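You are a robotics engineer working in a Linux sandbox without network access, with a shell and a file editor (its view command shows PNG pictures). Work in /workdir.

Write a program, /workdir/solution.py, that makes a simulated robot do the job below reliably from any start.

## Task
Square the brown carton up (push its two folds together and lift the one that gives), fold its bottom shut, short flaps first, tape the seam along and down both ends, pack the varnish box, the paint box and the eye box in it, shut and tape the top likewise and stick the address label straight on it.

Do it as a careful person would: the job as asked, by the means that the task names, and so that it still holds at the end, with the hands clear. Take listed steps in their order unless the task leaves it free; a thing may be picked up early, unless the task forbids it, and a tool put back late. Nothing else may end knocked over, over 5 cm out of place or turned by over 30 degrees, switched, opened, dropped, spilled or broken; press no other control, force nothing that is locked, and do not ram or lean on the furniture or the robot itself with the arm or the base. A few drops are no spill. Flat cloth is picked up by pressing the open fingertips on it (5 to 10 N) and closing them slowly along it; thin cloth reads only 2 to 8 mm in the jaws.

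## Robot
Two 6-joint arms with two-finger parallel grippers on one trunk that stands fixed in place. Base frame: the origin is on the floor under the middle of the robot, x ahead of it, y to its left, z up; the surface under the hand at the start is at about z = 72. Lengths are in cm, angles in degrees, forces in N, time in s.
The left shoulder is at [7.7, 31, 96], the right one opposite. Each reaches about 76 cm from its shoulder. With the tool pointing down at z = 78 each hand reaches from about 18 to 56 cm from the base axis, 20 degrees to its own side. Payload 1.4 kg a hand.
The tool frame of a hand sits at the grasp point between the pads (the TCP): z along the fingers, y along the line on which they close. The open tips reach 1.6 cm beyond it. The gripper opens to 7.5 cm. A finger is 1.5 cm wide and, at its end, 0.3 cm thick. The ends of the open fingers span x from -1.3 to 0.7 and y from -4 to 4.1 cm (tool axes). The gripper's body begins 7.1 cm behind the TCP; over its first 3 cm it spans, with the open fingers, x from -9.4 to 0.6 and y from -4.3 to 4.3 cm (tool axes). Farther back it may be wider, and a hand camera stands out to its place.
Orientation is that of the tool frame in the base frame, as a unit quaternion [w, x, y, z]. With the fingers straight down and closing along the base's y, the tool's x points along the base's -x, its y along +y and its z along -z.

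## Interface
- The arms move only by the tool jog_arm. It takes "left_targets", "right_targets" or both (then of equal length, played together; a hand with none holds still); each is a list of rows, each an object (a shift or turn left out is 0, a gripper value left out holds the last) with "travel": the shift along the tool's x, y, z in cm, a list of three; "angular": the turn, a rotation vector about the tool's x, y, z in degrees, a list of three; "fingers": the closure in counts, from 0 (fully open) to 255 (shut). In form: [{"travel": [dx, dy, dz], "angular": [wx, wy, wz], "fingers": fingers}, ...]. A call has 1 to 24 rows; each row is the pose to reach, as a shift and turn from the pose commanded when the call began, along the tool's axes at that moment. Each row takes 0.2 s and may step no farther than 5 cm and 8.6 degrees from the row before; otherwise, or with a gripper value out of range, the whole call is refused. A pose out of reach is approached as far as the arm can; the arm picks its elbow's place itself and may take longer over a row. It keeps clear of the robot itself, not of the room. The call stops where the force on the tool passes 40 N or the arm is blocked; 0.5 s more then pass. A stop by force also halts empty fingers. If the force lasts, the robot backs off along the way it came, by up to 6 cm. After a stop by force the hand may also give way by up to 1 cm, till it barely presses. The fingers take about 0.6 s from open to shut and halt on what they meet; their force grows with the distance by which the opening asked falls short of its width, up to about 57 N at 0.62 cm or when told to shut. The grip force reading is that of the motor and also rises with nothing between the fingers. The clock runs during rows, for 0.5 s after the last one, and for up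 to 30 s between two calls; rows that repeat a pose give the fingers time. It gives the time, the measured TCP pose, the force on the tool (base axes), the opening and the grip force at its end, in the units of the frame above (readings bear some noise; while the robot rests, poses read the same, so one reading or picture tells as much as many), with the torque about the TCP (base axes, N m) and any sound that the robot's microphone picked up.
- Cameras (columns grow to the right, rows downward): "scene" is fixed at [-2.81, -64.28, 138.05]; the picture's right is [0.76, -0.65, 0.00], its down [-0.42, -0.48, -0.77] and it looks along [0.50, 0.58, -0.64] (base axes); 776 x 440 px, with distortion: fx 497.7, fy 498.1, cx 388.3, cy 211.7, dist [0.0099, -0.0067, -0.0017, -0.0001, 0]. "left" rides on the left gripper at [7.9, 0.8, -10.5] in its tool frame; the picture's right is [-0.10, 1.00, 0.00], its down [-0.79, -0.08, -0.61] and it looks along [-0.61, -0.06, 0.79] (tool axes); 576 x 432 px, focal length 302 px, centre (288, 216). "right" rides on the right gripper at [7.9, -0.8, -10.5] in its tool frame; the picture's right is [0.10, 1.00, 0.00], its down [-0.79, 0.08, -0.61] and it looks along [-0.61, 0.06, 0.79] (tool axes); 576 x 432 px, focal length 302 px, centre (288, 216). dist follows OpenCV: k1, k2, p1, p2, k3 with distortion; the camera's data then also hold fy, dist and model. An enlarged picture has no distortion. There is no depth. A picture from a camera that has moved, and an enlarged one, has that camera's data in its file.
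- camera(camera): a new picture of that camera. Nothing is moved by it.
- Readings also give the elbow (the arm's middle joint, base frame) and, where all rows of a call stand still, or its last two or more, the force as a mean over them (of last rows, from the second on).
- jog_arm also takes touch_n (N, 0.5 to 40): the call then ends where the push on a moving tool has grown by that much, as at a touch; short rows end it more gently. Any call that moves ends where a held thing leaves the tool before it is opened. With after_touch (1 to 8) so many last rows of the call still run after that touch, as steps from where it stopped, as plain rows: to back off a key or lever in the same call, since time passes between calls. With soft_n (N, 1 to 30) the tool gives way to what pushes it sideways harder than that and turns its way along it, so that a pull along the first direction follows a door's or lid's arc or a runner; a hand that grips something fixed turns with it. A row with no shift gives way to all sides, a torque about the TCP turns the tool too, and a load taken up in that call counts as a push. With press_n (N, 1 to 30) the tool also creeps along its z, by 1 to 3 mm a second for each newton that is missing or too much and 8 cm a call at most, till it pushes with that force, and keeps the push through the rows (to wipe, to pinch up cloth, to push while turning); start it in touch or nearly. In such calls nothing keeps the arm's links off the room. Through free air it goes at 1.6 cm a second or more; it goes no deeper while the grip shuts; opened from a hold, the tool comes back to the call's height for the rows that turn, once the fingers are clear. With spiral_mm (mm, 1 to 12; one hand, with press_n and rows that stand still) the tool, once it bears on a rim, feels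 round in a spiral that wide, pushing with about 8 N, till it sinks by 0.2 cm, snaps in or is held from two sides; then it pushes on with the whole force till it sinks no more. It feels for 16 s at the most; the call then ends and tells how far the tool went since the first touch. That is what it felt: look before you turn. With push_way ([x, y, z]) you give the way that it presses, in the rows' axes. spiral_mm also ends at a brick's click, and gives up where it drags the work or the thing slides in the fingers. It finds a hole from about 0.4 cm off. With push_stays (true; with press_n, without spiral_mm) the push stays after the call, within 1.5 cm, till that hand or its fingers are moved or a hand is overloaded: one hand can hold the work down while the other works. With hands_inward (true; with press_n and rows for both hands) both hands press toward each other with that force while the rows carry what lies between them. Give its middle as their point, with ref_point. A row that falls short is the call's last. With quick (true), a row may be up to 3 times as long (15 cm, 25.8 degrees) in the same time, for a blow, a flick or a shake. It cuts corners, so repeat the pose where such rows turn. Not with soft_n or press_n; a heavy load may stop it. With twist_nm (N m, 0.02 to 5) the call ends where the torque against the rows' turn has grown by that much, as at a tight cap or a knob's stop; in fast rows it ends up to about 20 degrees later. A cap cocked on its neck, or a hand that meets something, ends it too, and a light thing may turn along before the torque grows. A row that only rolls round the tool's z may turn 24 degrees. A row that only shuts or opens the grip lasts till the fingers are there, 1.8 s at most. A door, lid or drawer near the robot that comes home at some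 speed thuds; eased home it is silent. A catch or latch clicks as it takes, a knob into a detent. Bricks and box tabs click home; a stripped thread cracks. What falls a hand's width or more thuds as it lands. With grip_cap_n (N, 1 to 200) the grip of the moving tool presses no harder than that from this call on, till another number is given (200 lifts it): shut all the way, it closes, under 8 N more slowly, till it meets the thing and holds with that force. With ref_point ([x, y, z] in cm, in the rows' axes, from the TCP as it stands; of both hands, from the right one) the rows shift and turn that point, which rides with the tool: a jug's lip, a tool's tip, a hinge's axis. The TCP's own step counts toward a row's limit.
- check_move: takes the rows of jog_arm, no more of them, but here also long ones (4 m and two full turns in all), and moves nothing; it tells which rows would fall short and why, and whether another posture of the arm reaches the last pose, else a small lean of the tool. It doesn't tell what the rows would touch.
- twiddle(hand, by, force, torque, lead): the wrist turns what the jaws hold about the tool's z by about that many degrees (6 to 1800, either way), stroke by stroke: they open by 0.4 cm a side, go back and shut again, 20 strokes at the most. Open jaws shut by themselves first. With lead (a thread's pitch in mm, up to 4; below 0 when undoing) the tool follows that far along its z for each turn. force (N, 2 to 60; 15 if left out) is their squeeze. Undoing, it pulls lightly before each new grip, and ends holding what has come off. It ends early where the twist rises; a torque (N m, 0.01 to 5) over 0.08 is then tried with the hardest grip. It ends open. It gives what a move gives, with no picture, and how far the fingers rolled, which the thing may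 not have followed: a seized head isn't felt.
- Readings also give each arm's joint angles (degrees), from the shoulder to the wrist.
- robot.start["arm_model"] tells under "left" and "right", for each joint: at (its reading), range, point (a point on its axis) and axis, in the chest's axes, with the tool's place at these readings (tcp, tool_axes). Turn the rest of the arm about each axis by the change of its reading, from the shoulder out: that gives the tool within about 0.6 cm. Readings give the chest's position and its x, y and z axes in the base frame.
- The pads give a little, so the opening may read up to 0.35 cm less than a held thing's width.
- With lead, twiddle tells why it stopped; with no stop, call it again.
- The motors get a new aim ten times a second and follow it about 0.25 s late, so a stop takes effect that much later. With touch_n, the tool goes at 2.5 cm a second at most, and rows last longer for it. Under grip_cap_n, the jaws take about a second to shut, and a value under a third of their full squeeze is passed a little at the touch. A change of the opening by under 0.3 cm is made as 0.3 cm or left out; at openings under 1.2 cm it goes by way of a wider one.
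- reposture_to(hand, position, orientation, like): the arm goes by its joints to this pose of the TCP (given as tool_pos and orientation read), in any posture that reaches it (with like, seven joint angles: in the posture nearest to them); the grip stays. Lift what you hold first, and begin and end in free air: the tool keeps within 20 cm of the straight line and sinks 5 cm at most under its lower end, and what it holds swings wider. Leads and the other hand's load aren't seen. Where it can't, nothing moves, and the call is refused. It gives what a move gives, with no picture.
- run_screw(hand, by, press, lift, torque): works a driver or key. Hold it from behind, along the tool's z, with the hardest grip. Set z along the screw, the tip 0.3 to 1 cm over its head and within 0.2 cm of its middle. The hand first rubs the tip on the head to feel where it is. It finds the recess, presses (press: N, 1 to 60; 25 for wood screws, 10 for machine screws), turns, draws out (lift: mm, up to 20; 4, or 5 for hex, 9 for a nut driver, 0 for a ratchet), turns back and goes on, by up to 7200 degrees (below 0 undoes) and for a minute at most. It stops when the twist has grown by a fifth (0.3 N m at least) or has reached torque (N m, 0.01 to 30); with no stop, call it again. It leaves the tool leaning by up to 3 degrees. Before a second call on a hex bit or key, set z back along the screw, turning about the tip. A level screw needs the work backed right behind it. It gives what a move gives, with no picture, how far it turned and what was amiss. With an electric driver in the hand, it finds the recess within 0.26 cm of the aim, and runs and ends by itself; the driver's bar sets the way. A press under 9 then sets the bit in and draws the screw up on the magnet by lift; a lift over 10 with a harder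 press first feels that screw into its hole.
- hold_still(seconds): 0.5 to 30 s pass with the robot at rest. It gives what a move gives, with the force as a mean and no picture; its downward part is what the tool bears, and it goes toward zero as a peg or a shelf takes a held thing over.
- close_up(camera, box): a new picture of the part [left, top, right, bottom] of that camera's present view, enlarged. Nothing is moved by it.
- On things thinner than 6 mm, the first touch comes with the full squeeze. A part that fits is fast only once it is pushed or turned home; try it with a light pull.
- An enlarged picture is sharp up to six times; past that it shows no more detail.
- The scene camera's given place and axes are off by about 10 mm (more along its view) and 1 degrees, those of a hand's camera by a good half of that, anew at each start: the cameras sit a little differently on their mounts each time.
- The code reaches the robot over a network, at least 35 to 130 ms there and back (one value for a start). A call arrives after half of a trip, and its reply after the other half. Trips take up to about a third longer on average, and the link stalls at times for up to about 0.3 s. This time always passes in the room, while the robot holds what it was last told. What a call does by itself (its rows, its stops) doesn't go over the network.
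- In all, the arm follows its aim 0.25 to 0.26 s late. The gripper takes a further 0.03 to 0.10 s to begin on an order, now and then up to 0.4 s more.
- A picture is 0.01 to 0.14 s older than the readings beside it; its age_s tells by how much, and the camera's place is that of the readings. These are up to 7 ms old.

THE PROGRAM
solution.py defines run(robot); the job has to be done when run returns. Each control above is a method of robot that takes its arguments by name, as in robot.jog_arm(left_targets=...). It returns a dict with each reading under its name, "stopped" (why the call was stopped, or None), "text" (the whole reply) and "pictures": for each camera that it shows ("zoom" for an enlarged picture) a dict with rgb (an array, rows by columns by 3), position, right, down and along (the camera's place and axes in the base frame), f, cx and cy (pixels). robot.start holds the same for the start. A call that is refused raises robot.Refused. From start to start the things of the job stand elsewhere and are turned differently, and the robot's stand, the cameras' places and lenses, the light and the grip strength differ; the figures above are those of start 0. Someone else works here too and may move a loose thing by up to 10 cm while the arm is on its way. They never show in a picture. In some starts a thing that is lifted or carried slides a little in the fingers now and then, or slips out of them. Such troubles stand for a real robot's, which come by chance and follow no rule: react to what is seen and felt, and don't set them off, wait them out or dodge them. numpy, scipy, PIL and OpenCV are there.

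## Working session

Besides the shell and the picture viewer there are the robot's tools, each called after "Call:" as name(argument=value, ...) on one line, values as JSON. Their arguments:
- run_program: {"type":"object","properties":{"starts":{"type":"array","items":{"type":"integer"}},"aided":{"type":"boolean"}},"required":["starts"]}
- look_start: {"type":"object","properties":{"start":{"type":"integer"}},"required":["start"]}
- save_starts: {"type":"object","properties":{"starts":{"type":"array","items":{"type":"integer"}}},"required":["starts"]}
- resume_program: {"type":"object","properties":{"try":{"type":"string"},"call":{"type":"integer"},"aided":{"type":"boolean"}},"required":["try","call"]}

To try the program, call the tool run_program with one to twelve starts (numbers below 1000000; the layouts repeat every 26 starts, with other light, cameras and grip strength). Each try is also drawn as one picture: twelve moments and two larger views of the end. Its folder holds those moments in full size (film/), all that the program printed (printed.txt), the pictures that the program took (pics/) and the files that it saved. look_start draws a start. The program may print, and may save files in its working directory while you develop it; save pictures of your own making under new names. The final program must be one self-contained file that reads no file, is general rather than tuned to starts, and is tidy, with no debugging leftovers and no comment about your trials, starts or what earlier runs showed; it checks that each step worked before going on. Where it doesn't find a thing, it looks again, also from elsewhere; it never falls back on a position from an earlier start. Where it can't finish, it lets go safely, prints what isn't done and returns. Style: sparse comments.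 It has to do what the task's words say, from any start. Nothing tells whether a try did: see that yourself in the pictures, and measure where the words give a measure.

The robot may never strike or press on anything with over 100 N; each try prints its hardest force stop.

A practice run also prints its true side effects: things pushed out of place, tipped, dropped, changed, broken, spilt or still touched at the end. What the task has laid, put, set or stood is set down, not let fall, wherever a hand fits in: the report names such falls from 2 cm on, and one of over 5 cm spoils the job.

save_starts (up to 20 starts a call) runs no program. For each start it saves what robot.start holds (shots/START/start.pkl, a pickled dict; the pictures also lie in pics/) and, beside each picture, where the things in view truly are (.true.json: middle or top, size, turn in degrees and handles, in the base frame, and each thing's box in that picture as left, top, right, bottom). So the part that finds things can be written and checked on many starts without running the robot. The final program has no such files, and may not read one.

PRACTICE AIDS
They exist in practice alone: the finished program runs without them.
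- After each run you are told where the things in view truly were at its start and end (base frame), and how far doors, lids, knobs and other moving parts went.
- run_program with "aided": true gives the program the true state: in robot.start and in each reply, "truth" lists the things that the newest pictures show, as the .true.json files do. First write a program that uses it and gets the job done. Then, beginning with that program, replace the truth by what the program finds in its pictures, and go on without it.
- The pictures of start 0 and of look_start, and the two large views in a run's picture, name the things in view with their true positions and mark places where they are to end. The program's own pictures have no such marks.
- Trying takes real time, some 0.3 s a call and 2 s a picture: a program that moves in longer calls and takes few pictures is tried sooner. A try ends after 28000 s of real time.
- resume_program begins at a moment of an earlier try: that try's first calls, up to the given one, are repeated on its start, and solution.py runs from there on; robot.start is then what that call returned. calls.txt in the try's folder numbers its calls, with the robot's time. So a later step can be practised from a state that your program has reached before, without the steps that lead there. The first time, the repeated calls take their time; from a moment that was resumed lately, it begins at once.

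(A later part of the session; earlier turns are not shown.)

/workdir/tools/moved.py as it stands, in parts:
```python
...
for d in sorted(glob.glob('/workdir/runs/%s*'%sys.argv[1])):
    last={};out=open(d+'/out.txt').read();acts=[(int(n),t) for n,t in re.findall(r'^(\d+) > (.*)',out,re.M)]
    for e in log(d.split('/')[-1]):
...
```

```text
truly, at the end (base frame, cm): brown carton middle [46.0, -19.9, 77.2], turned -102.0 degrees; address label middle [35.8, -17.8, 82.5], turned 169.0 degrees; brown carton right top flap middle [37.1, -25.1, 81.9], turned to 89.9 degrees (shut 90.0, open 0.0); brown carton right wall middle [36.3, -28.8, 77.2], turned to 89.8 degrees (shut 90.0, open 0.0); brown carton back top flap middle [34.6, -17.6, 82.3], turned to 90.2 degrees (shut 90.0, open 0.0); brown carton front top flap middle [42.2, -19.1, 82.3], turned to 90.2 degrees (shut 90.0, open 0.0); brown carton back wall middle [30.9, -16.8, 77.2], turned to 90.2 degrees (shut 90.0, open 0.0); folded yellow t-shirt middle [46.5, 49.5, 75.0], turned -89.0 degrees
truly, parts that move: brown carton back bottom flap turns from 90 (shut) to 0 (open) degrees: 0 at the start, -0.5 to 90.3 on the way, 90 at the end; brown carton back wall turns from 90 (shut) to 0 (open) degrees: 178 at the start, 45 to 178 on the way, 90.2 at the end; brown carton front bottom flap turns from 90 (shut) to 0 (open) degrees: 0 at the start, -1.4 to 90.3 on the way, 90 at the end; brown carton left bottom flap turns from 90 (shut) to 0 (open) degrees: 0 at the start, 0 to 110.9 on the way, 89.7 at the end; brown carton left wall turns from 90 (shut) to 0 (open) degrees: 2 at the start, 2 to 135 on the way, 89.8 at the end; brown carton back top flap turns from 90 (shut) to 0 (open) degrees: 0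 at the start, -1.1 to 90.3 on the way, 90.2 at the end; brown carton front top flap turns from 90 (shut) to 0 (open) degrees: 0 at the start, -2.4 to 90.3 on the way, 90.2 at the end; brown carton left top flap turns from 90 (shut) to 0 (open) degrees: 0 at the start, -0.7 to 108.5 on the way, 89.9 at the end

start 167: the program ran to its end; ended at 1653 s after 911 calls; force stops 0; side effects: none; picture: runs/093_start167/film.png
truly, at the start (base frame, cm): brown carton middle [36.2, -22.4, 72.2], turned -78.0 degrees; varnish box middle [29.5, -2.9, 74.1], turned -179.0 degrees; brown carton inside top [31.8, -23.3, 79.8], turned -78.0 degrees; paint box middle [36.2, 22.4, 73.6], turned -175.0 degrees; eye box middle [43.4, -0.1, 73.4], turned -81.0 degrees; address label middle [52.6, 3.8, 79.5], turned -76.0 degrees; folded yellow t-shirt middle [41.5, 54.5, 75.0], turned -89.0 degrees; folded blue t-shirt middle [40.7, 54.9, 73.0], turned -91.0 degrees; brown carton left bottom flap middle [27.2, -21.2, 72.8], turned to 0.0 degrees (shut 90.0, open 0.0); brown carton front bottom flap middle [27.5, -24.2, 72.2], turned to 0.0 degrees (shut 90.0, open 0.0); brown carton left wall middle [35.5, -19.4, 72.8], turned to 2.0 degrees (shut 90.0, open 0.0); brown carton back bottom flap middle [30.6, -38.9, 73.1], turned to 0.0 degrees (shut 90.0, open 0.0); brown carton back wall middle [39.3, -37.0, 73.1], turned to 178.0 degrees (shut 90.0, open 0.0); brown carton left top flap middle [43.8, -17.6, 72.8], turned to 0.0 degrees (shut 90.0, open 0.0); brown carton front top flap middle [44.8, -20.5, 72.2], turned to 0.0 degrees (shut 90.0, open 0.0); brown carton back top flap middle [48.0, -35.2, 73.1], turned to 0.0 degrees (shut 90.0, open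 0.0)
truly, at the end (base frame, cm): brown carton middle [47.0, -19.6, 77.2], turned -77.0 degrees; address label middle [36.6, -22.0, 82.5], turned -167.0 degrees; brown carton right top flap middle [41.0, -28.0, 81.9], turned to 89.9 degrees (shut 90.0, open 0.0); brown carton back top flap middle [35.7, -22.2, 82.3], turned to 90.2 degrees (shut 90.0, open 0.0); brown carton back wall middle [32.0, -23.1, 77.2], turned to 90.2 degrees (shut 90.0, open 0.0); brown carton right wall middle [41.8, -31.8, 77.2], turned to 89.8 degrees (shut 90.0, open 0.0); brown carton front top flap middle [43.2, -20.5, 82.3], turned to 90.2 degrees (shut 90.0, open 0.0); brown carton left top flap middle [38.0, -14.6, 81.9], turned to 89.9 degrees (shut 90.0, open 0.0); red tape gun middle [46.7, -59.1, 74.9], turned -10.0 degrees; brown carton left wall middle [37.1, -10.9, 77.2], turned to 89.8 degrees (shut 90.0, open 0.0)
truly, parts that move: brown carton left bottom flap turns from 90 (shut) to 0 (open) degrees: 0 at the start, 0 to 110.4 on the way, 89.7 at the end; brown carton front bottom flap turns from 90 (shut) to 0 (open) degrees: 0 at the start, -0.9 to 90.3 on the way, 90 at the end; brown carton left wall turns from 90 (shut) to 0 (open) degrees: 2 at the start, 2 to 135 on the way, 89.8 at the end; brown carton back bottom flap turns from 90 (shut) to 0 (open) degrees: 0 at the start, -0.4 to 90.3 on the way, 90 at the end; brown carton back wall turns from 90 (shut) to 0 (open) degrees: 178 at the start, 45 to 178 on the way, 90.2 at the end; brown carton left top flap turns from 90 (shut) to 0 (open) degrees: 0 at the start, -1.2 to 111.1 on the way, 89.9 at the end; brown carton front top flap turns from 90 (shut) to 0 (open) degrees: 0 at the start, -2.1 to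 90.3 on the way, 90.2 at the end; brown carton back top flap turns from 90 (shut) to 0 (open) degrees: 0 at the start, -1.5 to 90.3 on the way, 90.2 at the end

start 169: the program ran to its end; ended at 1474 s after 801 calls; force stops 0; side effects: none; picture: runs/093_start169/film.png
truly, at the start (base frame, cm): brown carton middle [36.3, -5.7, 72.2], turned -80.0 degrees; varnish box middle [31.8, 23.4, 74.1], turned -7.0 degrees; brown carton inside top [31.9, -6.5, 79.8], turned -80.0 degrees; paint box middle [39.4, 12.9, 73.6], turned 85.0 degrees; eye box middle [43.6, 26.8, 73.4], turned -158.0 degrees; address label middle [57.8, 16.0, 79.5], turned -79.0 degrees; brown carton left bottom flap middle [27.4, -4.2, 72.8], turned to 0.0 degrees (shut 90.0, open 0.0); brown carton front bottom flap middle [27.5, -7.2, 72.2], turned to 0.0 degrees (shut 90.0, open 0.0); brown carton left wall middle [35.8, -2.8, 72.8], turned to 2.0 degrees (shut 90.0, open 0.0); brown carton back bottom flap middle [30.0, -22.0, 73.1], turned to 0.0 degrees (shut 90.0, open 0.0); brown carton back wall middle [38.8, -20.5, 73.1], turned to 178.0 degrees (shut 90.0, open 0.0); brown carton left top flap middle [44.2, -1.3, 72.8], turned to 0.0 degrees (shut 90.0, open 0.0); brown carton front top flap middle [45.1, -4.2, 72.2], turned to 0.0 degrees (shut 90.0, open 0.0); brown carton right bottom flap middle [30.9, -24.9, 72.4], turned to -0.0 degrees (shut 90.0, open 0.0); brown carton right wall middle [39.3, -23.5, 72.4], turned to 2.0 degrees (shut 90.0, open 0.0); brown carton back top flap middle [47.6, -19.0, 73.1], turned to 0.0 degrees (shut 90.0, open 0.0)
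truly, at the end (base frame, cm): brown carton middle [45.4, -14.3, 77.2], turned -103.0 degrees; address label middle [35.1, -12.0, 82.5], turned 166.0 degrees; brown carton right top flap middle [36.4, -19.2, 81.9], turned to 89.9 degrees (shut 90.0, open 0.0); brown carton right wall middle [35.5, -22.9, 77.2], turned to 89.9 degrees (shut 90.0, open 0.0); brown carton back top flap middle [34.2, -11.6, 82.3], turned to 90.2 degrees (shut 90.0, open 0.0); brown carton front top flap middle [41.7, -13.4, 82.3], turned to 90.2 degrees (shut 90.0, open 0.0)
truly, parts that move: brown carton left bottom flap turns from 90 (shut) to 0 (open) degrees: 0 at the start, 0 to 115 on the way, 89.7 at the end; brown carton front bottom flap turns from 90 (shut) to 0 (open) degrees: 0 at the start, -1 to 90.3 on the way, 90 at the end; brown carton left wall turns from 90 (shut) to 0 (open) degrees: 2 at the start, 2 to 135 on the way, 89.9 at the end; brown carton back bottom flap turns from 90 (shut) to 0 (open) degrees: 0 at the start, -0.2 to 90.3 on the way, 90 at the end; brown carton back wall turns from 90 (shut) to 0 (open) degrees: 178 at the start, 45 to 178 on the way, 90.1 at the end; brown carton left top flap turns from 90 (shut) to 0 (open) degrees: 0 at the start, -1.2 to 112 on the way, 89.9 at the end; brown carton front top flap turns from 90 (shut) to 0 (open) degrees: 0 at the start, -2.4 to 90.3 on the way, 90.2 at the end; brown carton right bottom flap turns from 90 (shut) to 0 (open) degrees: -0 at the start, -0 to 112.6 on the way, 89.7 at the end

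start 171: the program ran to its end; ended at 1474 s after 809 calls; force stops 0; side effects: none; picture: runs/093_start171/film.png
truly, at the start (base frame, cm): brown carton middle [46.9, -17.4, 72.2], turned -89.0 degrees; varnish box middle [40.9, 2.4, 74.1], turned -89.0 degrees; brown carton inside top [42.4, -17.5, 79.8], turned -89.0 degrees; paint box middle [55.0, 10.5, 73.6], turned 170.0 degrees; eye box middle [44.9, 22.5, 73.4], turned -134.0 degrees; address label middle [67.8, 10.3, 79.5], turned -119.0 degrees; brown carton front bottom flap middle [38.0, -17.6, 72.2], turned to 0.0 degrees (shut 90.0, open 0.0); brown carton left bottom flap middle [38.4, -14.6, 72.8], turned to 0.0 degrees (shut 90.0, open 0.0); brown carton back bottom flap middle [38.3, -32.6, 73.1], turned to 0.0 degrees (shut 90.0, open 0.0); brown carton left wall middle [46.9, -14.4, 72.8], turned to 2.0 degrees (shut 90.0, open 0.0); brown carton back wall middle [47.1, -32.4, 73.1], turned to 178.0 degrees (shut 90.0, open 0.0); brown carton left top flap middle [55.3, -14.3, 72.8], turned to 0.0 degrees (shut 90.0, open 0.0); brown carton front top flap middle [55.8, -17.3, 72.2], turned to 0.0 degrees (shut 90.0, open 0.0); brown carton back top flap middle [56.0, -32.3, 73.1], turned to 0.0 degrees (shut 90.0, open 0.0); gift tray middle [35.3, 60.0, 73.7], turned -90.0 degrees; folded yellow t-shirt middle [56.5, 59.5, 75.0], turned -89.0 degrees
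truly, at the end (base frame, cm): brown carton middle [49.1, -13.1, 77.2], turned -103.0 degrees; address label middle [38.7, -10.7, 82.5], turned 167.0 degrees; brown carton right top flap middle [40.0, -18.0, 81.9], turned to 89.9 degrees (shut 90.0, open 0.0); brown carton right wall middle [39.1, -21.7, 77.2], turned to 90.0 degrees (shut 90.0, open 0.0); gift tray middle [35.3, 60.0, 73.7], turned -90.0 degrees; brown carton back top flap middle [37.9, -10.4, 82.3], turned to 90.2 degrees (shut 90.0, open 0.0); brown carton front top flap middle [45.4, -12.2, 82.3], turned to 90.2 degrees (shut 90.0, open 0.0); brown carton back wall middle [34.1, -9.5, 77.2], turned to 90.0 degrees (shut 90.0, open 0.0)
truly, parts that move: brown carton front bottom flap turns from 90 (shut) to 0 (open) degrees: 0 at the start, 0 to 90.3 on the way, 90 at the end; brown carton left bottom flap turns from 90 (shut) to 0 (open) degrees: 0 at the start, 0 to 112.4 on the way, 89.7 at the end; brown carton back bottom flap turns from 90 (shut) to 0 (open) degrees: 0 at the start, -0.5 to 90.3 on the way, 90.1 at the end; brown carton left wall turns from 90 (shut) to 0 (open) degrees: 2 at the start, 2 to 135 on the way, 90 at the end; brown carton back wall turns from 90 (shut) to 0 (open) degrees: 178 at the start, 45 to 178 on the way, 90 at the end; brown carton left top flap turns from 90 (shut) to 0 (open) degrees: 0 at the start, -1.2 to 106.5 on the way, 89.9 at the end; brown carton front top flap turns from 90 (shut) to 0 (open) degrees: 0 at the start, -1.9 to 90.3 on the way, 90.2 at the end; brown carton back top flap turns from 90 (shut) to 0 (open) degrees: 0 at the start, -0.4 to 90.3 on the way, 90.2 at the end

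start 172: the program ran to its end; ended at 1846 s after 968 calls; force stops 0; side effects: none; picture: runs/093_start172/film.png
truly, at the start (base frame, cm): brown carton middle [45.9, -14.9, 72.2], turned -92.0 degrees; varnish box middle [44.3, 14.1, 74.1], turned 21.0 degrees; brown carton inside top [41.4, -14.8, 79.8], turned -92.0 degrees; paint box middle [41.7, 5.4, 73.6], turned 4.0 degrees; eye box middle [37.9, 28.9, 73.4], turned -117.0 degrees; address label middle [64.6, 15.3, 79.5], turned -107.0 degrees; brown carton left bottom flap middle [37.5, -11.6, 72.8], turned to 0.0 degrees (shut 90.0, open 0.0); brown carton front bottom flap middle [37.0, -14.6, 72.2], turned to 0.0 degrees (shut 90.0, open 0.0); brown carton back bottom flap middle [36.5, -29.6, 73.1], turned to 0.0 degrees (shut 90.0, open 0.0); brown carton left wall middle [46.0, -11.9, 72.8], turned to 2.0 degrees (shut 90.0, open 0.0); brown carton right bottom flap middle [36.8, -32.7, 72.4], turned to -0.0 degrees (shut 90.0, open 0.0); brown carton back wall middle [45.4, -29.9, 73.1], turned to 178.0 degrees (shut 90.0, open 0.0); brown carton right wall middle [45.3, -33.0, 72.4], turned to 2.0 degrees (shut 90.0, open 0.0); brown carton left top flap middle [54.5, -12.2, 72.8], turned to 0.0 degrees (shut 90.0, open 0.0); label feeder middle [67.0, 14.5, 75.7], turned -107.0 degrees; brown carton front top flap middle [54.8, -15.2, 72.2], turned to 0.0 degrees (shut 90.0, open 0.0)
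truly, at the end (base frame, cm): brown carton middle [45.9, -13.1, 77.2], turned -97.0 degrees; address label middle [35.7, -11.9, 82.5], turned 173.0 degrees; brown carton right top flap middle [37.4, -18.9, 81.9], turned to 89.9 degrees (shut 90.0, open 0.0); brown carton right wall middle [36.9, -22.7, 77.2], turned to 89.8 degrees (shut 90.0, open 0.0); gift tray middle [30.3, 65.0, 73.7], turned -90.0 degrees; brown carton back top flap middle [34.4, -11.6, 82.3], turned to 90.2 degrees (shut 90.0, open 0.0); brown carton front top flap middle [42.1, -12.6, 82.3], turned to 90.2 degrees (shut 90.0, open 0.0); brown carton back wall middle [30.6, -11.2, 77.2], turned to 90.2 degrees (shut 90.0, open 0.0); red tape gun middle [52.1, -53.1, 74.9], turned 30.0 degrees
truly, parts that move: brown carton left bottom flap turns from 90 (shut) to 0 (open) degrees: 0 at the start, 0 to 109.6 on the way, 89.7 at the end; brown carton front bottom flap turns from 90 (shut) to 0 (open) degrees: 0 at the start, -0.9 to 90.3 on the way, 90 at the end; brown carton back bottom flap turns from 90 (shut) to 0 (open) degrees: 0 at the start, -0.6 to 90.3 on the way, 90 at the end; brown carton left wall turns from 90 (shut) to 0 (open) degrees: 2 at the start, 2 to 135 on the way, 89.8 at the end; brown carton right bottom flap turns from 90 (shut) to 0 (open) degrees: -0 at the start, -0 to 112.9 on the way, 89.7 at the end; brown carton back wall turns from 90 (shut) to 0 (open) degrees: 178 at the start, 45 to 178 on the way, 90.2 at the end; brown carton right wall turns from 90 (shut) to 0 (open) degrees: 2 at the start, 2 to 135 on the way, 89.8 at the end; brown carton left top flap turns from 90 (shut) to 0 (open) degrees: 0 at the start, -1.9 to 105.1 on the way, 89.9 at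 the end

start 173: the program ran to its end; ended at 1508 s after 823 calls; force stops 0; side effects: none; picture: runs/093_start173/film.png
truly, at the start (base frame, cm): brown carton middle [44.2, -21.9, 72.2], turned -89.0 degrees; varnish box middle [30.0, -2.8, 74.1], turned -49.0 degrees; brown carton inside top [39.7, -21.9, 79.8], turned -89.0 degrees; paint box middle [42.0, -3.2, 73.6], turned -49.0 degrees; eye box middle [32.9, 14.6, 73.4], turned -34.0 degrees; address label middle [53.9, 5.5, 79.5], turned -100.0 degrees; brown carton front bottom flap middle [35.3, -22.0, 72.2], turned to 0.0 degrees (shut 90.0, open 0.0); brown carton left bottom flap middle [35.6, -19.0, 72.8], turned to 0.0 degrees (shut 90.0, open 0.0); brown carton back bottom flap middle [35.5, -37.0, 73.1], turned to 0.0 degrees (shut 90.0, open 0.0); brown carton right bottom flap middle [35.9, -40.0, 72.4], turned to -0.0 degrees (shut 90.0, open 0.0); brown carton left wall middle [44.1, -18.8, 72.8], turned to 2.0 degrees (shut 90.0, open 0.0); brown carton back wall middle [44.4, -36.8, 73.1], turned to 178.0 degrees (shut 90.0, open 0.0); label feeder middle [56.4, 5.1, 75.7], turned -100.0 degrees; brown carton right wall middle [44.4, -39.9, 72.4], turned to 2.0 degrees (shut 90.0, open 0.0); brown carton left top flap middle [52.6, -18.7, 72.8], turned to 0.0 degrees (shut 90.0, open 0.0); brown carton front top flap middle [53.1, -21.7, 72.2], turned to 0.0 degrees (shut 90.0, open 0.0)
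truly, at the end (base frame, cm): brown carton middle [47.2, -16.9, 77.2], turned -99.0 degrees; address label middle [36.8, -15.9, 82.5], turned 171.0 degrees; brown carton right top flap middle [38.5, -22.5, 81.9], turned to 89.9 degrees (shut 90.0, open 0.0); brown carton right wall middle [37.9, -26.3, 77.2], turned to 89.9 degrees (shut 90.0, open 0.0); gift tray middle [25.3, 55.0, 73.7], turned -90.0 degrees; brown carton back top flap middle [35.7, -15.1, 82.3], turned to 90.2 degrees (shut 90.0, open 0.0); brown carton front top flap middle [43.4, -16.3, 82.3], turned to 90.2 degrees (shut 90.0, open 0.0); brown carton back wall middle [32.0, -14.5, 77.2], turned to 90.1 degrees (shut 90.0, open 0.0); folded yellow t-shirt middle [46.5, 54.5, 75.0], turned -89.0 degrees; folded blue t-shirt middle [45.7, 54.9, 73.0], turned -91.0 degrees; red tape gun middle [48.2, -62.5, 74.9], turned 21.0 degrees
truly, parts that move: brown carton front bottom flap turns from 90 (shut) to 0 (open) degrees: 0 at the start, -1.9 to 90.3 on the way, 90 at the end; brown carton left bottom flap turns from 90 (shut) to 0 (open) degrees: 0 at the start, 0 to 112.4 on the way, 89.7 at the end; brown carton back bottom flap turns from 90 (shut) to 0 (open) degrees: 0 at the start, -1.2 to 90.3 on the way, 90 at the end; brown carton right bottom flap turns from 90 (shut) to 0 (open) degrees: -0 at the start, -0 to 108.3 on the way, 89.7 at the end; brown carton left wall turns from 90 (shut) to 0 (open) degrees: 2 at the start, 2 to 135 on the way, 89.9 at the end; brown carton back wall turns from 90 (shut) to 0 (open) degrees: 178 at the start, 45 to 178 on the way, 90.1 at the end; brown carton right wall turns from 90 (shut) to 0 (open) degrees: 2 at the start, 2 to 135 on the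 way, 89.9 at the end; brown carton left top flap turns from 90 (shut) to 0 (open) degrees: 0 at the start, 0 to 109.1 on the way, 89.9 at the end

start 174: the program ran to its end; ended at 1709 s after 912 calls; force stops 0; side effects: none; picture: runs/093_start174/film.png
truly, at the start (base frame, cm): brown carton middle [36.5, -6.1, 72.2], turned -65.0 degrees; varnish box middle [31.4, 13.3, 74.1], turned 88.0 degrees; brown carton inside top [32.5, -8.0, 79.8], turned -65.0 degrees; paint box middle [44.9, 14.2, 73.6], turned 138.0 degrees; eye box middle [31.9, 31.7, 73.4], turned 112.0 degrees; address label middle [50.2, 28.8, 79.5], turned -58.0 degrees; brown carton left bottom flap middle [27.5, -7.0, 72.8], turned to 0.0 degrees (shut 90.0, open 0.0); brown carton front bottom flap middle [28.5, -9.9, 72.2], turned to 0.0 degrees (shut 90.0, open 0.0); brown carton left wall middle [35.2, -3.4, 72.8], turned to 2.0 degrees (shut 90.0, open 0.0); brown carton back bottom flap middle [34.8, -23.5, 73.1], turned to 0.0 degrees (shut 90.0, open 0.0); brown carton left top flap middle [42.9, 0.2, 72.8], turned to 0.0 degrees (shut 90.0, open 0.0); brown carton front top flap middle [44.6, -2.4, 72.2], turned to 0.0 degrees (shut 90.0, open 0.0); brown carton back wall middle [42.9, -19.7, 73.1], turned to 178.0 degrees (shut 90.0, open 0.0); brown carton right bottom flap middle [36.4, -26.1, 72.4], turned to -0.0 degrees (shut 90.0, open 0.0); brown carton right wall middle [44.1, -22.5, 72.4], turned to 2.0 degrees (shut 90.0, open 0.0); brown carton back top flap middle [50.9, -16.0, 73.1], turned to 0.0 degrees (shut 90.0, open 0.0)
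truly, at the end (base frame, cm): brown carton middle [48.6, -20.4, 77.2], turned -82.0 degrees; address label middle [37.9, -21.9, 82.5], turned -173.0 degrees; brown carton right top flap middle [42.0, -28.3, 81.9], turned to 89.9 degrees (shut 90.0, open 0.0); brown carton back top flap middle [37.2, -22.0, 82.3], turned to 90.2 degrees (shut 90.0, open 0.0); brown carton right wall middle [42.5, -32.0, 77.2], turned to 90.0 degrees (shut 90.0, open 0.0); brown carton back wall middle [33.4, -22.5, 77.2], turned to 90.0 degrees (shut 90.0, open 0.0); brown carton front top flap middle [44.8, -20.9, 82.3], turned to 90.2 degrees (shut 90.0, open 0.0); label feeder middle [48.0, 28.1, 75.7], turned -61.0 degrees; gift tray middle [25.3, 70.0, 73.7], turned -90.0 degrees; red tape gun middle [52.2, -49.5, 74.9], turned 6.0 degrees
truly, parts that move: brown carton left bottom flap turns from 90 (shut) to 0 (open) degrees: 0 at the start, 0 to 111.2 on the way, 89.7 at the end; brown carton front bottom flap turns from 90 (shut) to 0 (open) degrees: 0 at the start, -1.4 to 90.3 on the way, 90 at the end; brown carton left wall turns from 90 (shut) to 0 (open) degrees: 2 at the start, 2 to 135 on the way, 90 at the end; brown carton back bottom flap turns from 90 (shut) to 0 (open) degrees: 0 at the start, -0.9 to 90.3 on the way, 90 at the end; brown carton left top flap turns from 90 (shut) to 0 (open) degrees: 0 at the start, -0.4 to 106.2 on the way, 89.9 at the end; brown carton front top flap turns from 90 (shut) to 0 (open) degrees: 0 at the start, -2.7 to 90.3 on the way, 90.2 at the end; brown carton back wall turns from 90 (shut) to 0 (open) degrees: 178 at the start, 45 to 178 on the way, 90 at the end; brown carton right bottom flap turns from 90 (shut) to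 0 (open) degrees: -0 at the start, -0 to 109.3 on the way, 89.7 at the end

start 178: the program ran to its end; ended at 1553 s after 812 calls; force stops 0; side effects: none; picture: runs/093_start178/film.png
truly, at the start (base frame, cm): varnish box middle [47.1, 16.2, 74.1], turned 124.0 degrees; brown carton inside top [41.9, -10.3, 79.8], turned -88.0 degrees; paint box middle [56.5, 15.9, 73.6], turned 98.0 degrees; eye box middle [48.8, 31.8, 73.4], turned -75.0 degrees; address label middle [66.5, 16.1, 79.5], turned -102.0 degrees; gift tray middle [30.3, 65.0, 73.7], turned -90.0 degrees; brown carton left bottom flap middle [37.7, -7.4, 72.8], turned to 0.0 degrees (shut 90.0, open 0.0); brown carton front bottom flap middle [37.5, -10.4, 72.2], turned to 0.0 degrees (shut 90.0, open 0.0); brown carton back bottom flap middle [38.0, -25.4, 73.1], turned to 0.0 degrees (shut 90.0, open 0.0); brown carton left wall middle [46.2, -7.1, 72.8], turned to 2.0 degrees (shut 90.0, open 0.0); folded yellow t-shirt middle [51.5, 64.5, 75.0], turned -89.0 degrees; brown carton right bottom flap middle [38.5, -28.4, 72.4], turned to -0.0 degrees (shut 90.0, open 0.0); folded blue t-shirt middle [50.7, 64.9, 73.0], turned -91.0 degrees; brown carton back wall middle [46.9, -25.1, 73.1], turned to 178.0 degrees (shut 90.0, open 0.0); brown carton right wall middle [47.0, -28.1, 72.4], turned to 2.0 degrees (shut 90.0, open 0.0); brown carton left top flap middle [54.7, -6.8, 72.8], turned to 0.0 degrees (shut 90.0, open 0.0)
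truly, at the end (base frame, cm): brown carton middle [46.6, -14.1, 77.2], turned -96.0 degrees; address label middle [35.6, -12.9, 82.5], turned 173.0 degrees; brown carton right top flap middle [38.2, -20.1, 81.9], turned to 89.9 degrees (shut 90.0, open 0.0); brown carton right wall middle [37.8, -23.9, 77.2], turned to 89.9 degrees (shut 90.0, open 0.0); brown carton back top flap middle [35.2, -12.9, 82.3], turned to 90.2 degrees (shut 90.0, open 0.0); gift tray middle [30.3, 65.0, 73.7], turned -90.0 degrees; brown carton back wall middle [31.4, -12.5, 77.2], turned to 90.1 degrees (shut 90.0, open 0.0); brown carton front top flap middle [42.8, -13.7, 82.3], turned to 90.2 degrees (shut 90.0, open 0.0); red tape gun middle [50.0, -52.4, 74.9], turned 8.0 degrees
truly, parts that move: brown carton left bottom flap turns from 90 (shut) to 0 (open) degrees: 0 at the start, 0 to 107.9 on the way, 89.7 at the end; brown carton front bottom flap turns from 90 (shut) to 0 (open) degrees: 0 at the start, -1.2 to 90.3 on the way, 90 at the end; brown carton back bottom flap turns from 90 (shut) to 0 (open) degrees: 0 at the start, -1.1 to 90.3 on the way, 90 at the end; brown carton left wall turns from 90 (shut) to 0 (open) degrees: 2 at the start, 2 to 135 on the way, 89.9 at the end; brown carton right bottom flap turns from 90 (shut) to 0 (open) degrees: -0 at the start, -0 to 107.7 on the way, 89.7 at the end; brown carton back wall turns from 90 (shut) to 0 (open) degrees: 178 at the start, 45 to 178 on the way, 90.1 at the end; brown carton right wall turns from 90 (shut) to 0 (open) degrees: 2 at the start, 2 to 135 on the way, 89.9 at the end; brown carton left top flap turns from 90 (shut) to 0 (open) degrees: 0 at the start, -0.1 to 104.6 on the way, 89.9 at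 the end

start 180: the program ran to its end; ended at 1669 s after 903 calls; force stops 0; side effects: none; picture: runs/093_start180/film.png
truly, at the start (base frame, cm): varnish box middle [46.8, 12.7, 74.1], turned -133.0 degrees; brown carton inside top [39.3, -14.9, 79.8], turned -65.0 degrees; paint box middle [35.9, 21.4, 73.6], turned -94.0 degrees; eye box middle [47.2, 27.0, 73.4], turned 14.0 degrees; address label middle [60.7, 15.5, 79.5], turned -72.0 degrees; gift tray middle [30.3, 60.0, 73.7], turned -90.0 degrees; folded yellow t-shirt middle [51.5, 59.6, 75.0], turned -89.0 degrees; folded blue t-shirt middle [50.7, 59.9, 73.0], turned -91.0 degrees; brown carton left bottom flap middle [34.4, -13.9, 72.8], turned to 0.0 degrees (shut 90.0, open 0.0); brown carton front bottom flap middle [35.3, -16.8, 72.2], turned to 0.0 degrees (shut 90.0, open 0.0); brown carton left wall middle [42.1, -10.3, 72.8], turned to 2.0 degrees (shut 90.0, open 0.0); brown carton left top flap middle [49.8, -6.8, 72.8], turned to 0.0 degrees (shut 90.0, open 0.0); brown carton back bottom flap middle [41.6, -30.4, 73.1], turned to 0.0 degrees (shut 90.0, open 0.0); brown carton front top flap middle [51.4, -9.3, 72.2], turned to 0.0 degrees (shut 90.0, open 0.0); brown carton back wall middle [49.6, -26.7, 73.1], turned to 178.0 degrees (shut 90.0, open 0.0); brown carton back top flap middle [57.7, -22.9, 73.1], turned to 0.0 degrees (shut 90.0, open 0.0)
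truly, at the end (base frame, cm): brown carton middle [47.2, -14.2, 77.2], turned -92.0 degrees; address label middle [36.6, -14.1, 82.5], turned 178.0 degrees; brown carton right top flap middle [39.4, -20.8, 81.9], turned to 89.9 degrees (shut 90.0, open 0.0); brown carton right wall middle [39.2, -24.6, 77.2], turned to 89.8 degrees (shut 90.0, open 0.0); brown carton back top flap middle [35.7, -13.9, 82.3], turned to 90.2 degrees (shut 90.0, open 0.0); gift tray middle [30.3, 60.0, 73.7], turned -90.0 degrees; brown carton back wall middle [31.9, -13.8, 77.2], turned to 90.2 degrees (shut 90.0, open 0.0); brown carton front top flap middle [43.4, -14.0, 82.3], turned to 90.2 degrees (shut 90.0, open 0.0); red tape gun middle [50.0, -56.3, 74.9], turned 12.0 degrees; brown carton left top flap middle [39.7, -7.1, 81.9], turned to 89.9 degrees (shut 90.0, open 0.0); folded yellow t-shirt middle [51.5, 59.6, 75.0], turned -89.0 degrees
truly, parts that move: brown carton left bottom flap turns from 90 (shut) to 0 (open) degrees: 0 at the start, 0 to 121.8 on the way, 89.7 at the end; brown carton front bottom flap turns from 90 (shut) to 0 (open) degrees: 0 at the start, 0 to 90.3 on the way, 90 at the end; brown carton left wall turns from 90 (shut) to 0 (open) degrees: 2 at the start, 2 to 135 on the way, 89.8 at the end; brown carton left top flap turns from 90 (shut) to 0 (open) degrees: 0 at the start, -0.9 to 105.9 on the way, 89.9 at the end; brown carton back bottom flap turns from 90 (shut) to 0 (open) degrees: 0 at the start, 0 to 90.3 on the way, 90 at the end; brown carton front top flap turns from 90 (shut) to 0 (open) degrees: 0 at the start, -2.6 to 90.3 on the way, 90.2 at the end; brown carton back wall turns from 90 (shut) to 0 (open) degrees: 178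 at the start, 45 to 178 on the way, 90.2 at the end; brown carton back top flap turns from 90 (shut) to 0 (open) degrees: 0 at the start, -1.5 to 90.3 on the way, 90.2 at the end
```

```bash
cd /workdir && grep "TROUBLE\|HALT\|CRASH\|STOP\|bare \[\[\|== end\|may not\|not quite\|> search" runs/093*/out.txt | sed 's#runs/093_start##; s#/out.txt##' | cut -c1-220; grep -h "  hold \|  roll " runs/093*/out.txt | cut -c1-150 | paste - - | head -30
```

```text
157:STOP 259 row 1 (row 1: the arm would meet the other arm; short by 1.6 cm and 2.0 degrees) ['f', 'fold', 'push_flap', 'line']
157:== end call 862 t 1580.4
158:== end call 846 t 1531.7
159:== end call 836 t 1521.8
161:STOP 313 stopped in row 7 (right hand): the held thing left the tool; the commanded pose is now the measured one ['lay_tape', 'f', 'pick', 'line']
161:TROUBLE 313 the tape gun has slipped out of the fingers ['lay_tape', 'pick', 'line', 'follow', 'check_hold']
161:325 > search tape gun
161:476 bare [[-10.9, -1.0], [-9.5, 0.2]]
161:== end call 999 t 1854.0
167:STOP 260 row 1 (row 1: the arm would meet the other arm; short by 0.8 cm and 0.0 degrees) ['f', 'fold', 'push_flap', 'line']
167:STOP 261 row 1 (row 1: the arm would meet the other arm; short by 2.5 cm and 4.0 degrees) ['f', 'fold', 'push_flap', 'line']
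167:STOP 262 row 1 (row 1: the arm would meet the other arm; short by 2.2 cm and 3.0 degrees) ['f', 'fold', 'push_flap', 'line']
167:STOP 263 row 1 (row 1: the arm would meet the other arm; short by 3.2 cm and 4.0 degrees) ['f', 'fold', 'push_flap', 'line']
167:STOP 264 row 1 (row 1: the arm would meet the other arm; short by 2.5 cm and 3.0 degrees) ['f', 'fold', 'push_flap', 'line']
167:STOP 265 row 1 (row 1: the arm would meet the other arm; short by 2.5 cm and 4.0 degrees) ['f', 'fold', 'push_flap', 'line']
167:STOP 316 stopped in row 6 (right hand): the held thing left the tool; the commanded pose is now the measured one ['lay_tape', 'f', 'pick', 'line']
167:TROUBLE 316 the tape gun has slipped out of the fingers ['lay_tape', 'pick', 'line', 'follow', 'check_hold']
167:328 > search tape gun
167:== end call 911 t 1652.7
169:STOP 741 stopped in row 5 (left hand): the held thing left the tool; the commanded pose is now the measured one ['attempt', 'label', 'peel_label', 'line']
169:== end call 801 t 1474.2
171:== end call 809 t 1473.7
172:STOP 337 stopped in row 7 (right hand): the held thing left the tool; the commanded pose is now the measured one ['lay_tape', 'f', 'pick', 'line']
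172:TROUBLE 337 the tape gun has slipped out of the fingers ['lay_tape', 'pick', 'line', 'follow', 'check_hold']
172:349 > search tape gun
172:STOP 562 stopped in row 6 (left hand): the held thing left the tool; the commanded pose is now the measured one ['shift', 'f', 'pick', 'line']
172:TROUBLE 562 the varnish box has slipped out of the fingers ['shift', 'pick', 'line', 'follow', 'check_hold']
172:575 > search varnish box
172:== end call 968 t 1846.1
173:STOP 259 row 1 (row 1: the arm would meet the other arm; short by 0.9 cm and 1.0 degrees) ['f', 'fold', 'push_flap', 'line']
173:STOP 260 row 1 (row 1: the arm would meet the other arm; short by 1.8 cm and 3.0 degrees) ['f', 'fold', 'push_flap', 'line']
173:STOP 261 row 1 (row 1: the arm would meet the other arm; short by 1.3 cm and 2.0 degrees) ['f', 'fold', 'push_flap', 'line']
173:STOP 262 row 1 (row 1: the arm would meet the other arm; short by 2.0 cm and 3.0 degrees) ['f', 'fold', 'push_flap', 'line']
173:STOP 263 row 1 (row 1: the arm would meet the other arm; short by 2.1 cm and 3.0 degrees) ['f', 'fold', 'push_flap', 'line']
173:STOP 264 row 1 (row 1: the arm would meet the other arm; short by 2.2 cm and 3.0 degrees) ['f', 'fold', 'push_flap', 'line']
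173:STOP 265 row 1 (row 1: the arm would meet the other arm; short by 2.3 cm and 3.0 degrees) ['f', 'fold', 'push_flap', 'line']
173:STOP 266 row 1 (row 1: the arm would meet the other arm; short by 2.5 cm and 4.0 degrees) ['f', 'fold', 'push_flap', 'line']
173:== end call 823 t 1507.7
174:== end call 912 t 1709.2
178:== end call 812 t 1553.3
180:STOP 304 row 1 (row 1: the arm would meet the other arm; short by 0.3 cm and 1.0 degrees) ['f', 'fold', 'push_flap', 'line']
180:STOP 305 row 1 (row 1: the arm would meet the other arm; short by 1.7 cm and 4.0 degrees) ['f', 'fold', 'push_flap', 'line']
180:STOP 306 row 1 (row 1: the arm would meet the other arm; short by 1.6 cm and 3.0 degrees) ['f', 'fold', 'push_flap', 'line']
180:== end call 903 t 1669.0
  hold [-0.2  6.3  0. ] 3.28	  roll  trim [-0.   0.1 -0.8]
  hold [ 0.1  6.2 -0. ] 3.64	  roll  trim [-0.3 -0.  -0.8]
  hold [-0.4  6.1  0.2] 3.43	  roll  trim [-0.7  0.2 -0.8]
  hold [-0.5  6.1  0.1] 3.37	  roll  trim [-0.9  0.1 -0.9]
  hold [-0.4  6.3  0. ] 3.55	  roll  trim [-0.7  0.1 -0.9]
  hold [ 0.2  5.9 -0.1] 3.74	  roll  trim [-0.9  0.1 -0.8]
  hold [0.1 5.9 0. ] 3.44	  roll  trim [-0.7  0.2 -0.7]
  hold [0.1 8.  0.1] 3.16	  roll  trim [-0.7  0.1 -0.9]
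  hold [-0.2  6.4 -0.1] 3.44	  roll  trim [-0.8  0.  -1. ]
  hold [-0.3  6.2  0.4] 3.58	  roll  trim [-0.5  0.2 -0.6]
  hold [-0.5  6.   0.2] 3.56	  roll  trim [-0.8  0.1 -0.9]
  hold [-0.4  5.9  0.6] 3.64	  roll  trim [-0.8  0.1 -0.7]
  hold [-0.4  6.5  0.5] 3.9	  roll  trim [-0.9 -0.  -0.7]
  hold [0.6 6.3 0.1] 3.38	  roll  trim [-0.8  0.1 -0.8]
  hold [-0.3  6.3 -0. ] 3.35	  roll  trim [-0.8  0.2 -0.7]
  hold [-0.1  5.9  0.3] 3.74	  roll  trim [-0.9  0.  -1.1]
  hold [-0.1  6.3  0.2] 3.65	  roll  trim [-1.   0.1 -1. ]
  hold [0.1 6.1 0.4] 3.94	  roll  trim [-0.5  0.2 -0.8]
  hold [-0.2  5.5  0.3] 4.13	  roll 12,-1:0.5/1.5/-0.3 trim [-0.7  0.1 -0.9]
  hold [-0.1  6.4  0. ] 3.43	  roll  trim [-0.5  0.2 -0.4]
  hold [-0.   6.5 -0.1] 3.5	  roll  trim [-0.7  0.2 -0.5]
  hold [0.  6.5 0.1] 3.25	  roll  trim [-0.7  0.2 -0.7]
  hold [ 0.1  5.6 -0.1] 3.55	  roll -9,2:0.6/-1.4/0.4 trim [-0.6  0.3 -0.9]
  hold [-0.   6.7  0.2] 3.51	  roll -12,-1:0.1/-1.5/-0.0 trim [-0.3 -0.1 -1. ]
  hold [-0.5  7.2  0.1] 3.77	  roll  trim [-0.2 -0.1 -1. ]
```

```bash
cd /workdir && cat src/d_sight.py; grep -h "  inside" runs/093*/out.txt | cut -c1-130 | head -40
```

```text
# ------------------------------------------------------------------- sight

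def corners(low, high):
    return vec(*grid(*zip(low, high)))


def arm_hulls(hand, q, gap):
    """Point sets whose hulls cover the gripper, and those that cover the rest of the arm."""
    T, at, ways = chain(hand, q)
    finger = np.concatenate([corners((-1.5, -0.25, 1), (0.9, 0.55, 1.85)), corners((-5, -0.25, -5), (0.9, 2.9, -4)), corners((-9.5, -0.25, -7), (0.9, 2, -6))])
    gripper = [(finger + Y * gap / 2) * (1, s, 1) for s in (-1, 1)] + [corners((-10, -5.5, -10), (1.6, 5.5, -6.3))]
    rods = [(apply(T, a), apply(T, b), r) for a, b, r in BODY_RODS[3:]] + link_rods(hand, at, ways) + [(at[0] - 6 * Z, at[2], 5.0)]
    return [apply(T, P) for P in gripper], [rod_hull(*rod) for rod in rods]


def rod_hull(a, b, radius):
    T, half, _ = rod_block(a, b, 0)
    return apply(inv(T), corners(-half - radius, half + radius))


class View:
    """A picture without distortion, the pose of its camera, where the robot hides the room, and from what depth on big things do."""

    def __init__(self, camera, picture, arms):
        self.camera, self.f, self.centre = camera, picture['f'], vec(picture['cx'], picture['cy']) - 0.5
        self.rgb = np.ascontiguousarray(picture['rgb'], np.uint8)
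        if picture.get('dist') is not None:
            lens = lambda fy: np.array([[self.f, 0, self.centre[0]], [0, fy, self.centre[1]], [0, 0, 1]])
            self.rgb = cv2.undistort(self.rgb, lens(picture['fy']), np.asarray(picture['dist'], float), None, lens(self.f))
        self.reported = pose(picture['position'], Rotation.from_matrix(np.transpose([picture[k] for k in ('right', 'down', 'along')])).as_matrix())
        self.arms = {h: (arm.angles, arm.gap, arm.load) for h, arm in arms.items()}
        if camera in HANDS:
            self.mount = inv(arms[camera].reported) @ self.reported

    def place(self, mounts, screens=()):
        given, error = mounts[self.camera]
        self.pose = self.reported @ error
        if self.camera in HANDS:
            self.q = ideal_inverse(self.camera, self.reported @ inv(given))[0]
            self.pose = forward(self.camera, self.q) @ given @ error
        hulls = [corners((-27, -42, 86), (13, 42, 90.5))]
        for h, (q, gap, load) in self.arms.items():
            gripper, rest = arm_hulls(h, q, gap)
            hulls += gripper + rest * (h != self.camera) + [rod_hull(*apply(forward(h, q), [a, b]), r) for a, b, r in load]
        self.free, self.screen = self.cover(hulls) == 0, np.full(self.rgb.shape[:2], np.inf, np.float32)
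        for P in screens:
            self.screen = np.where(self.cover([P]), np.minimum(self.screen, self.project(P.mean(0))[1] + 6), self.screen)
        return self

    def project(self, P):
        d = (P - self.pose[:3, 3]) @ self.pose[:3, :3]
        return d[..., :2] / np.maximum(d[..., 2:], 0.5) * self.f + self.centre, d[..., 2]

    def cover(self, hulls):
        mask = np.zeros(self.rgb.shape[:2], np.uint8)
        for P in hulls:
            px, depth = self.project(np.concatenate([P, ((P + P[:, None]) / 2).reshape(-1, 3)]))
            if (depth > 1).any():
                cv2.fillConvexPoly(mask, cv2.convexHull(px[depth > 1].round().astype(np.int32)), 1)
        return mask

    def sample(self, image, P):
        """The image's values at these points, and which of them are in view."""
        px, depth = self.project(P)
        size = vec(*self.free.shape[::-1]) - 1
        u, v = np.moveaxis(np.clip(px, 0, size).round().astype(int), -1, 0)
        return image[v, u], self.free[v, u] & (depth > 1) & (depth < self.screen[v, u]) & ((px >= 0) & (px <= size)).all(-1)


# ------------------------------------------------------------- calibration

ARM_SPREAD = np.repeat([1, 2.5, 1.5, 1, 0.5, 0.5], 3)
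SPREAD = np.concatenate([ARM_SPREAD, ARM_SPREAD, (1, 1, 1.5, 1, 1, 1)])


def features(view):
    keep = cv2.erode(view.free.astype(np.uint8), np.ones((9, 9), np.uint8))
    points, looks = cv2.SIFT_create(1500, contrastThreshold=0.02, enable_precise_upscale=True).detectAndCompute(cv2.cvtColor(view.rgb, cv2.COLOR_RGB2GRAY), keep)
    if len(points) < 2:
        return np.tile(Z, (2, 1)), np.zeros((2, 128), np.float32)
    xy = (np.array([p.pt for p in points]) - view.centre) / view.f
    return unit(vec(*xy.T, 1)), np.sqrt(looks / looks.sum(1, keepdims=True))


def matches(A, B, first, second, slack, ratio):
    """Features of two pictures that look alike and fit the cameras' poses A and B."""
    t, a, b = unit(A[:3, 3] - B[:3, 3]), first[0] @ A[:3, :3].T, second[0] @ B[:3, :3].T
    possible = (np.abs(unit(np.cross(t, a)) @ b.T) < slack) & (b @ t > (a @ t)[:, None] - slack)
    D = np.where(possible, 2 - 2 * first[1] @ second[1].T, 4)
    i, j, (best, next_best) = np.arange(len(D)), D.argmin(1), np.partition(D, 1, 1)[:, :2].T
    i = i[(D.argmin(0)[j] == i) & (best < ratio ** 2 * next_best) & (best < 0.3)]
    if slack > 0.05 and len(i) >= 10:
        rays = first[0][i], second[0][j[i]]
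        agree = cv2.findEssentialMat(*(r[:, :2] / r[:, 2:] for r in rays), EYE, cv2.RANSAC, 0.999, 1 / 300)[1]
        i = i[:0] if agree is None else i[agree[:, 0] > 0]
    i = i[:len(i) * (len(i) >= 10)]
    return i, j[i]


def triangulate(C, rays, track, weights):
    """The points that the rays of each track meet in, and the rays' misses in pixels."""
    way, eye = np.einsum('nij,nj->ni', C[:, :3, :3], rays), C[:, :3, 3]
    across, near = EYE - way[:, :, None] * way[:, None], np.ones(len(way))
    total = coo_matrix((weights, (track, np.arange(len(way))))).tocsr()
    for _ in range(2):
        A = (total @ (across.reshape(-1, 9) * near[:, None])).reshape(-1, 3, 3) + 1e-10 * EYE
        points = np.linalg.solve(A, (total @ (np.einsum('nij,nj->ni', across, eye) * near[:, None]))[..., None])[..., 0]
        d = np.einsum('nji,nj->ni', C[:, :3, :3], points[track] - eye)
        near = 1 / np.maximum((d * d).sum(1), 100)
    return points, (d[:, :2] / np.maximum(d[:, 2:], 5) - rays[:, :2] / rays[:, 2:]) * 300


def calibrate(views, mounts):
    """Bundle adjustment of the arms' and cameras' errors. Gives the points that were seen."""
    found = [features(v) for v in views]
    first = np.cumsum([0] + [len(rays) for rays, _ in found])
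    owner, rays = np.repeat(np.arange(len(views)), np.diff(first)), np.concatenate([rays for rays, _ in found])
    reported = np.array([v.reported for v in views])

    def adopt(x):
        mounts['scene'] = None, motion(x[-6:])
        C = reported @ mounts['scene'][1]
        for h, y in zip(HANDS, x[:-6].reshape(2, -1)):
            ERRORS[h] = pose(SHOULDER[h]) @ motion(y[6:12]) @ pose(-SHOULDER[h]), y[:6]
            mounts[h] = mounts[h][0], motion(y[12:])
            own = [v.camera == h for v in views]
            C[own] = forward(h, np.array([v.q for v in views if v.camera == h])) @ mounts[h][0] @ mounts[h][1]
        return C

    x = 0 * SPREAD
    for slack, ratio, scales in ((0.25, 0.8, (30, 20, 12, 8, 5, 3, 2)), (0.012, 0.7, (3, 2, 1.5, 1)), (0.006, 0.7, (1.5, 1, 1))):
        C = adopt(x)
        links = np.concatenate([np.array(matches(C[i], C[j], found[i], found[j], slack, ratio)) + first[[i, j], None]
                                for i in range(len(views)) for j in range(i) if norm(C[i, :3, 3] - C[j, :3, 3]) > 3], 1)
        label = connected_components(coo_matrix((np.ones(links.shape[1]), tuple(links)), (first[-1],) * 2), directed=False)[1]
        length, distinct = np.bincount(label), np.bincount(np.unique(label * 100 + owner) // 100)
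        keep = ((length == distinct) & (length >= 2 + (slack < 0.05)))[label]
        if keep.sum() < 200:
            raise Halt('the cameras see too little to calibrate the arms')
        track, weights = np.unique(label[keep], return_inverse=True)[1], np.ones(keep.sum())
        for scale in scales:
            solve = lambda x: triangulate(adopt(x)[owner[keep]], rays[keep], track, weights ** (slack < 0.05))
            trust = lambda miss: (1 + (norm(miss) / scale) ** 2) ** -(1.0 + (scale < 2))
            for _ in range(3):
                weights = trust(solve(x)[1])
            points, miss = solve(x)
            w = np.repeat(np.sqrt(np.minimum(weights, trust(miss))), 2) / scale
            J = np.stack([(solve(x + d)[1] - miss).ravel() * w * 1000 for d in np.eye(len(x)) / 1000], 1)
            x = x - np.linalg.solve(J.T @ J + np.diag(SPREAD ** -2.0), J.T @ (miss.ravel() * w) + x / SPREAD ** 2)
    plausible = np.abs(x / SPREAD).max() < 5.5
    adopt(x * plausible)
    if not plausible:
        raise Halt('the pictures do not agree with the arms')
    return points[np.bincount(track, weights) > 2.5]
  inside [3.21 0.22 0.6 ] (array([ 3.2, -0. ,  2.9]), 88.0, 0)
  inside [-3.45  1.13  0.42] (array([-3.4,  0.9,  2.3]), -92.0, 0)
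  inside [-4.2  -0.57  3.25] (array([-4. , -0.9,  5.3]), -92.0, 0)
  inside [ 3.03 -0.61  0.76] (array([ 3.3, -0.7,  2.9]), -97.0, 0)
  inside [-3.38  0.19  0.55] (array([-3.1,  0.1,  2.3]), 83.0, 0)
  inside [-3.39 -1.63  3.36] (array([-3.1, -1.8,  5.3]), -97.0, 0)
  inside [3.38 0.02 0.97] (array([ 3.6, -0.1,  2.9]), 87.0, 0)
  inside [-2.82  1.02  0.83] (array([-2.7,  0.8,  2.3]), 87.0, 0)
  inside [-3.19  0.04  3.54] (array([-3.1, -0.3,  5.3]), 86.0, 0)
  inside [ 3.64 -0.64  0.37] (array([ 3.5, -0.9,  2.9]), -97.0, 0)
  inside [-3.15  0.47  0.33] (array([-3.1,  0.2,  2.3]), 84.0, 0)
  inside [-3.45 -1.57  2.83] (array([-3.5, -2. ,  5.3]), 84.0, 0)
  inside [ 3.28 -0.57  0.61] (array([ 3.3, -0.7,  2.9]), -97.0, 0)
  inside [-3.16 -0.21  0.57] (array([-3.1, -0.4,  2.3]), 83.0, 0)
  inside [-3.84 -1.93  3.05] (array([-3.8, -2.2,  5.3]), 84.0, 0)
  inside [ 3.44 -0.95  0.78] (array([ 3.7, -1. ,  2.9]), -94.0, 0)
  inside [-2.82  1.47  1.  ] (array([-2.5,  0.8,  2.3]), -94.0, 0)
  inside [-3.43 -0.09  3.12] (array([-3.1, -0.5,  5.3]), -93.0, 0)
  inside [ 3.53 -0.67  0.58] (array([ 3.4, -0.9,  2.9]), 87.0, 0)
  inside [-2.88  0.03  0.73] (array([-2.9, -0.1,  2.3]), 87.0, 0)
  inside [-3.34 -2.29  3.21] (array([-3.4, -2.5,  5.3]), 89.0, 0)
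  inside None (array([ 3.2, 27. ,  2.1]), 21.0, 0)
  inside [4.06 0.94 1.  ] (array([4.2, 0.9, 2.9]), -95.0, 0)
  inside [-2.07  1.03  0.84] (array([-1.9,  0.9,  2.3]), -95.0, 0)
  inside [-1.85 -0.22  2.69] (array([-1.9, -0.7,  5.3]), 85.0, 0)
  inside [ 3.07 -0.01  0.8 ] (array([ 3.2, -0.1,  2.9]), 85.0, 0)
  inside [-3.19  1.04  0.66] (array([-3.1,  1. ,  2.3]), 85.0, 0)
  inside [-3.82  0.54  2.98] (array([-3.6,  0.1,  5.3]), 86.0, 0)
  inside [ 3.   -0.14  1.05] (array([ 3.1, -0.4,  2.9]), 90.0, 0)
  inside [-2.78  0.86  0.48] (array([-2.8,  0.5,  2.3]), -89.0, 0)
  inside [-2.74 -0.66  2.9 ] (array([-2.9, -1.2,  5.3]), 90.0, 0)
  inside [ 2.73 -0.57  0.52] (array([ 2.8, -0.8,  2.9]), 90.0, 0)
  inside [-3.47 -0.12  0.32] (array([-3.3, -0.3,  2.3]), -91.0, 0)
  inside [-4.03 -1.5   2.91] (array([-3.8, -1.8,  5.3]), -90.0, 0)
  inside [ 2.15 -1.14  1.4 ] (array([ 2.4, -1.3,  2.9]), 91.0, 0)
  inside [-3.65 -0.4   1.  ] (array([-3.5, -0.5,  2.3]), -89.0, 0)
  inside [-4.82 -1.32  1.87] (array([-4.6, -2. ,  5.3]), 92.0, 0)
```

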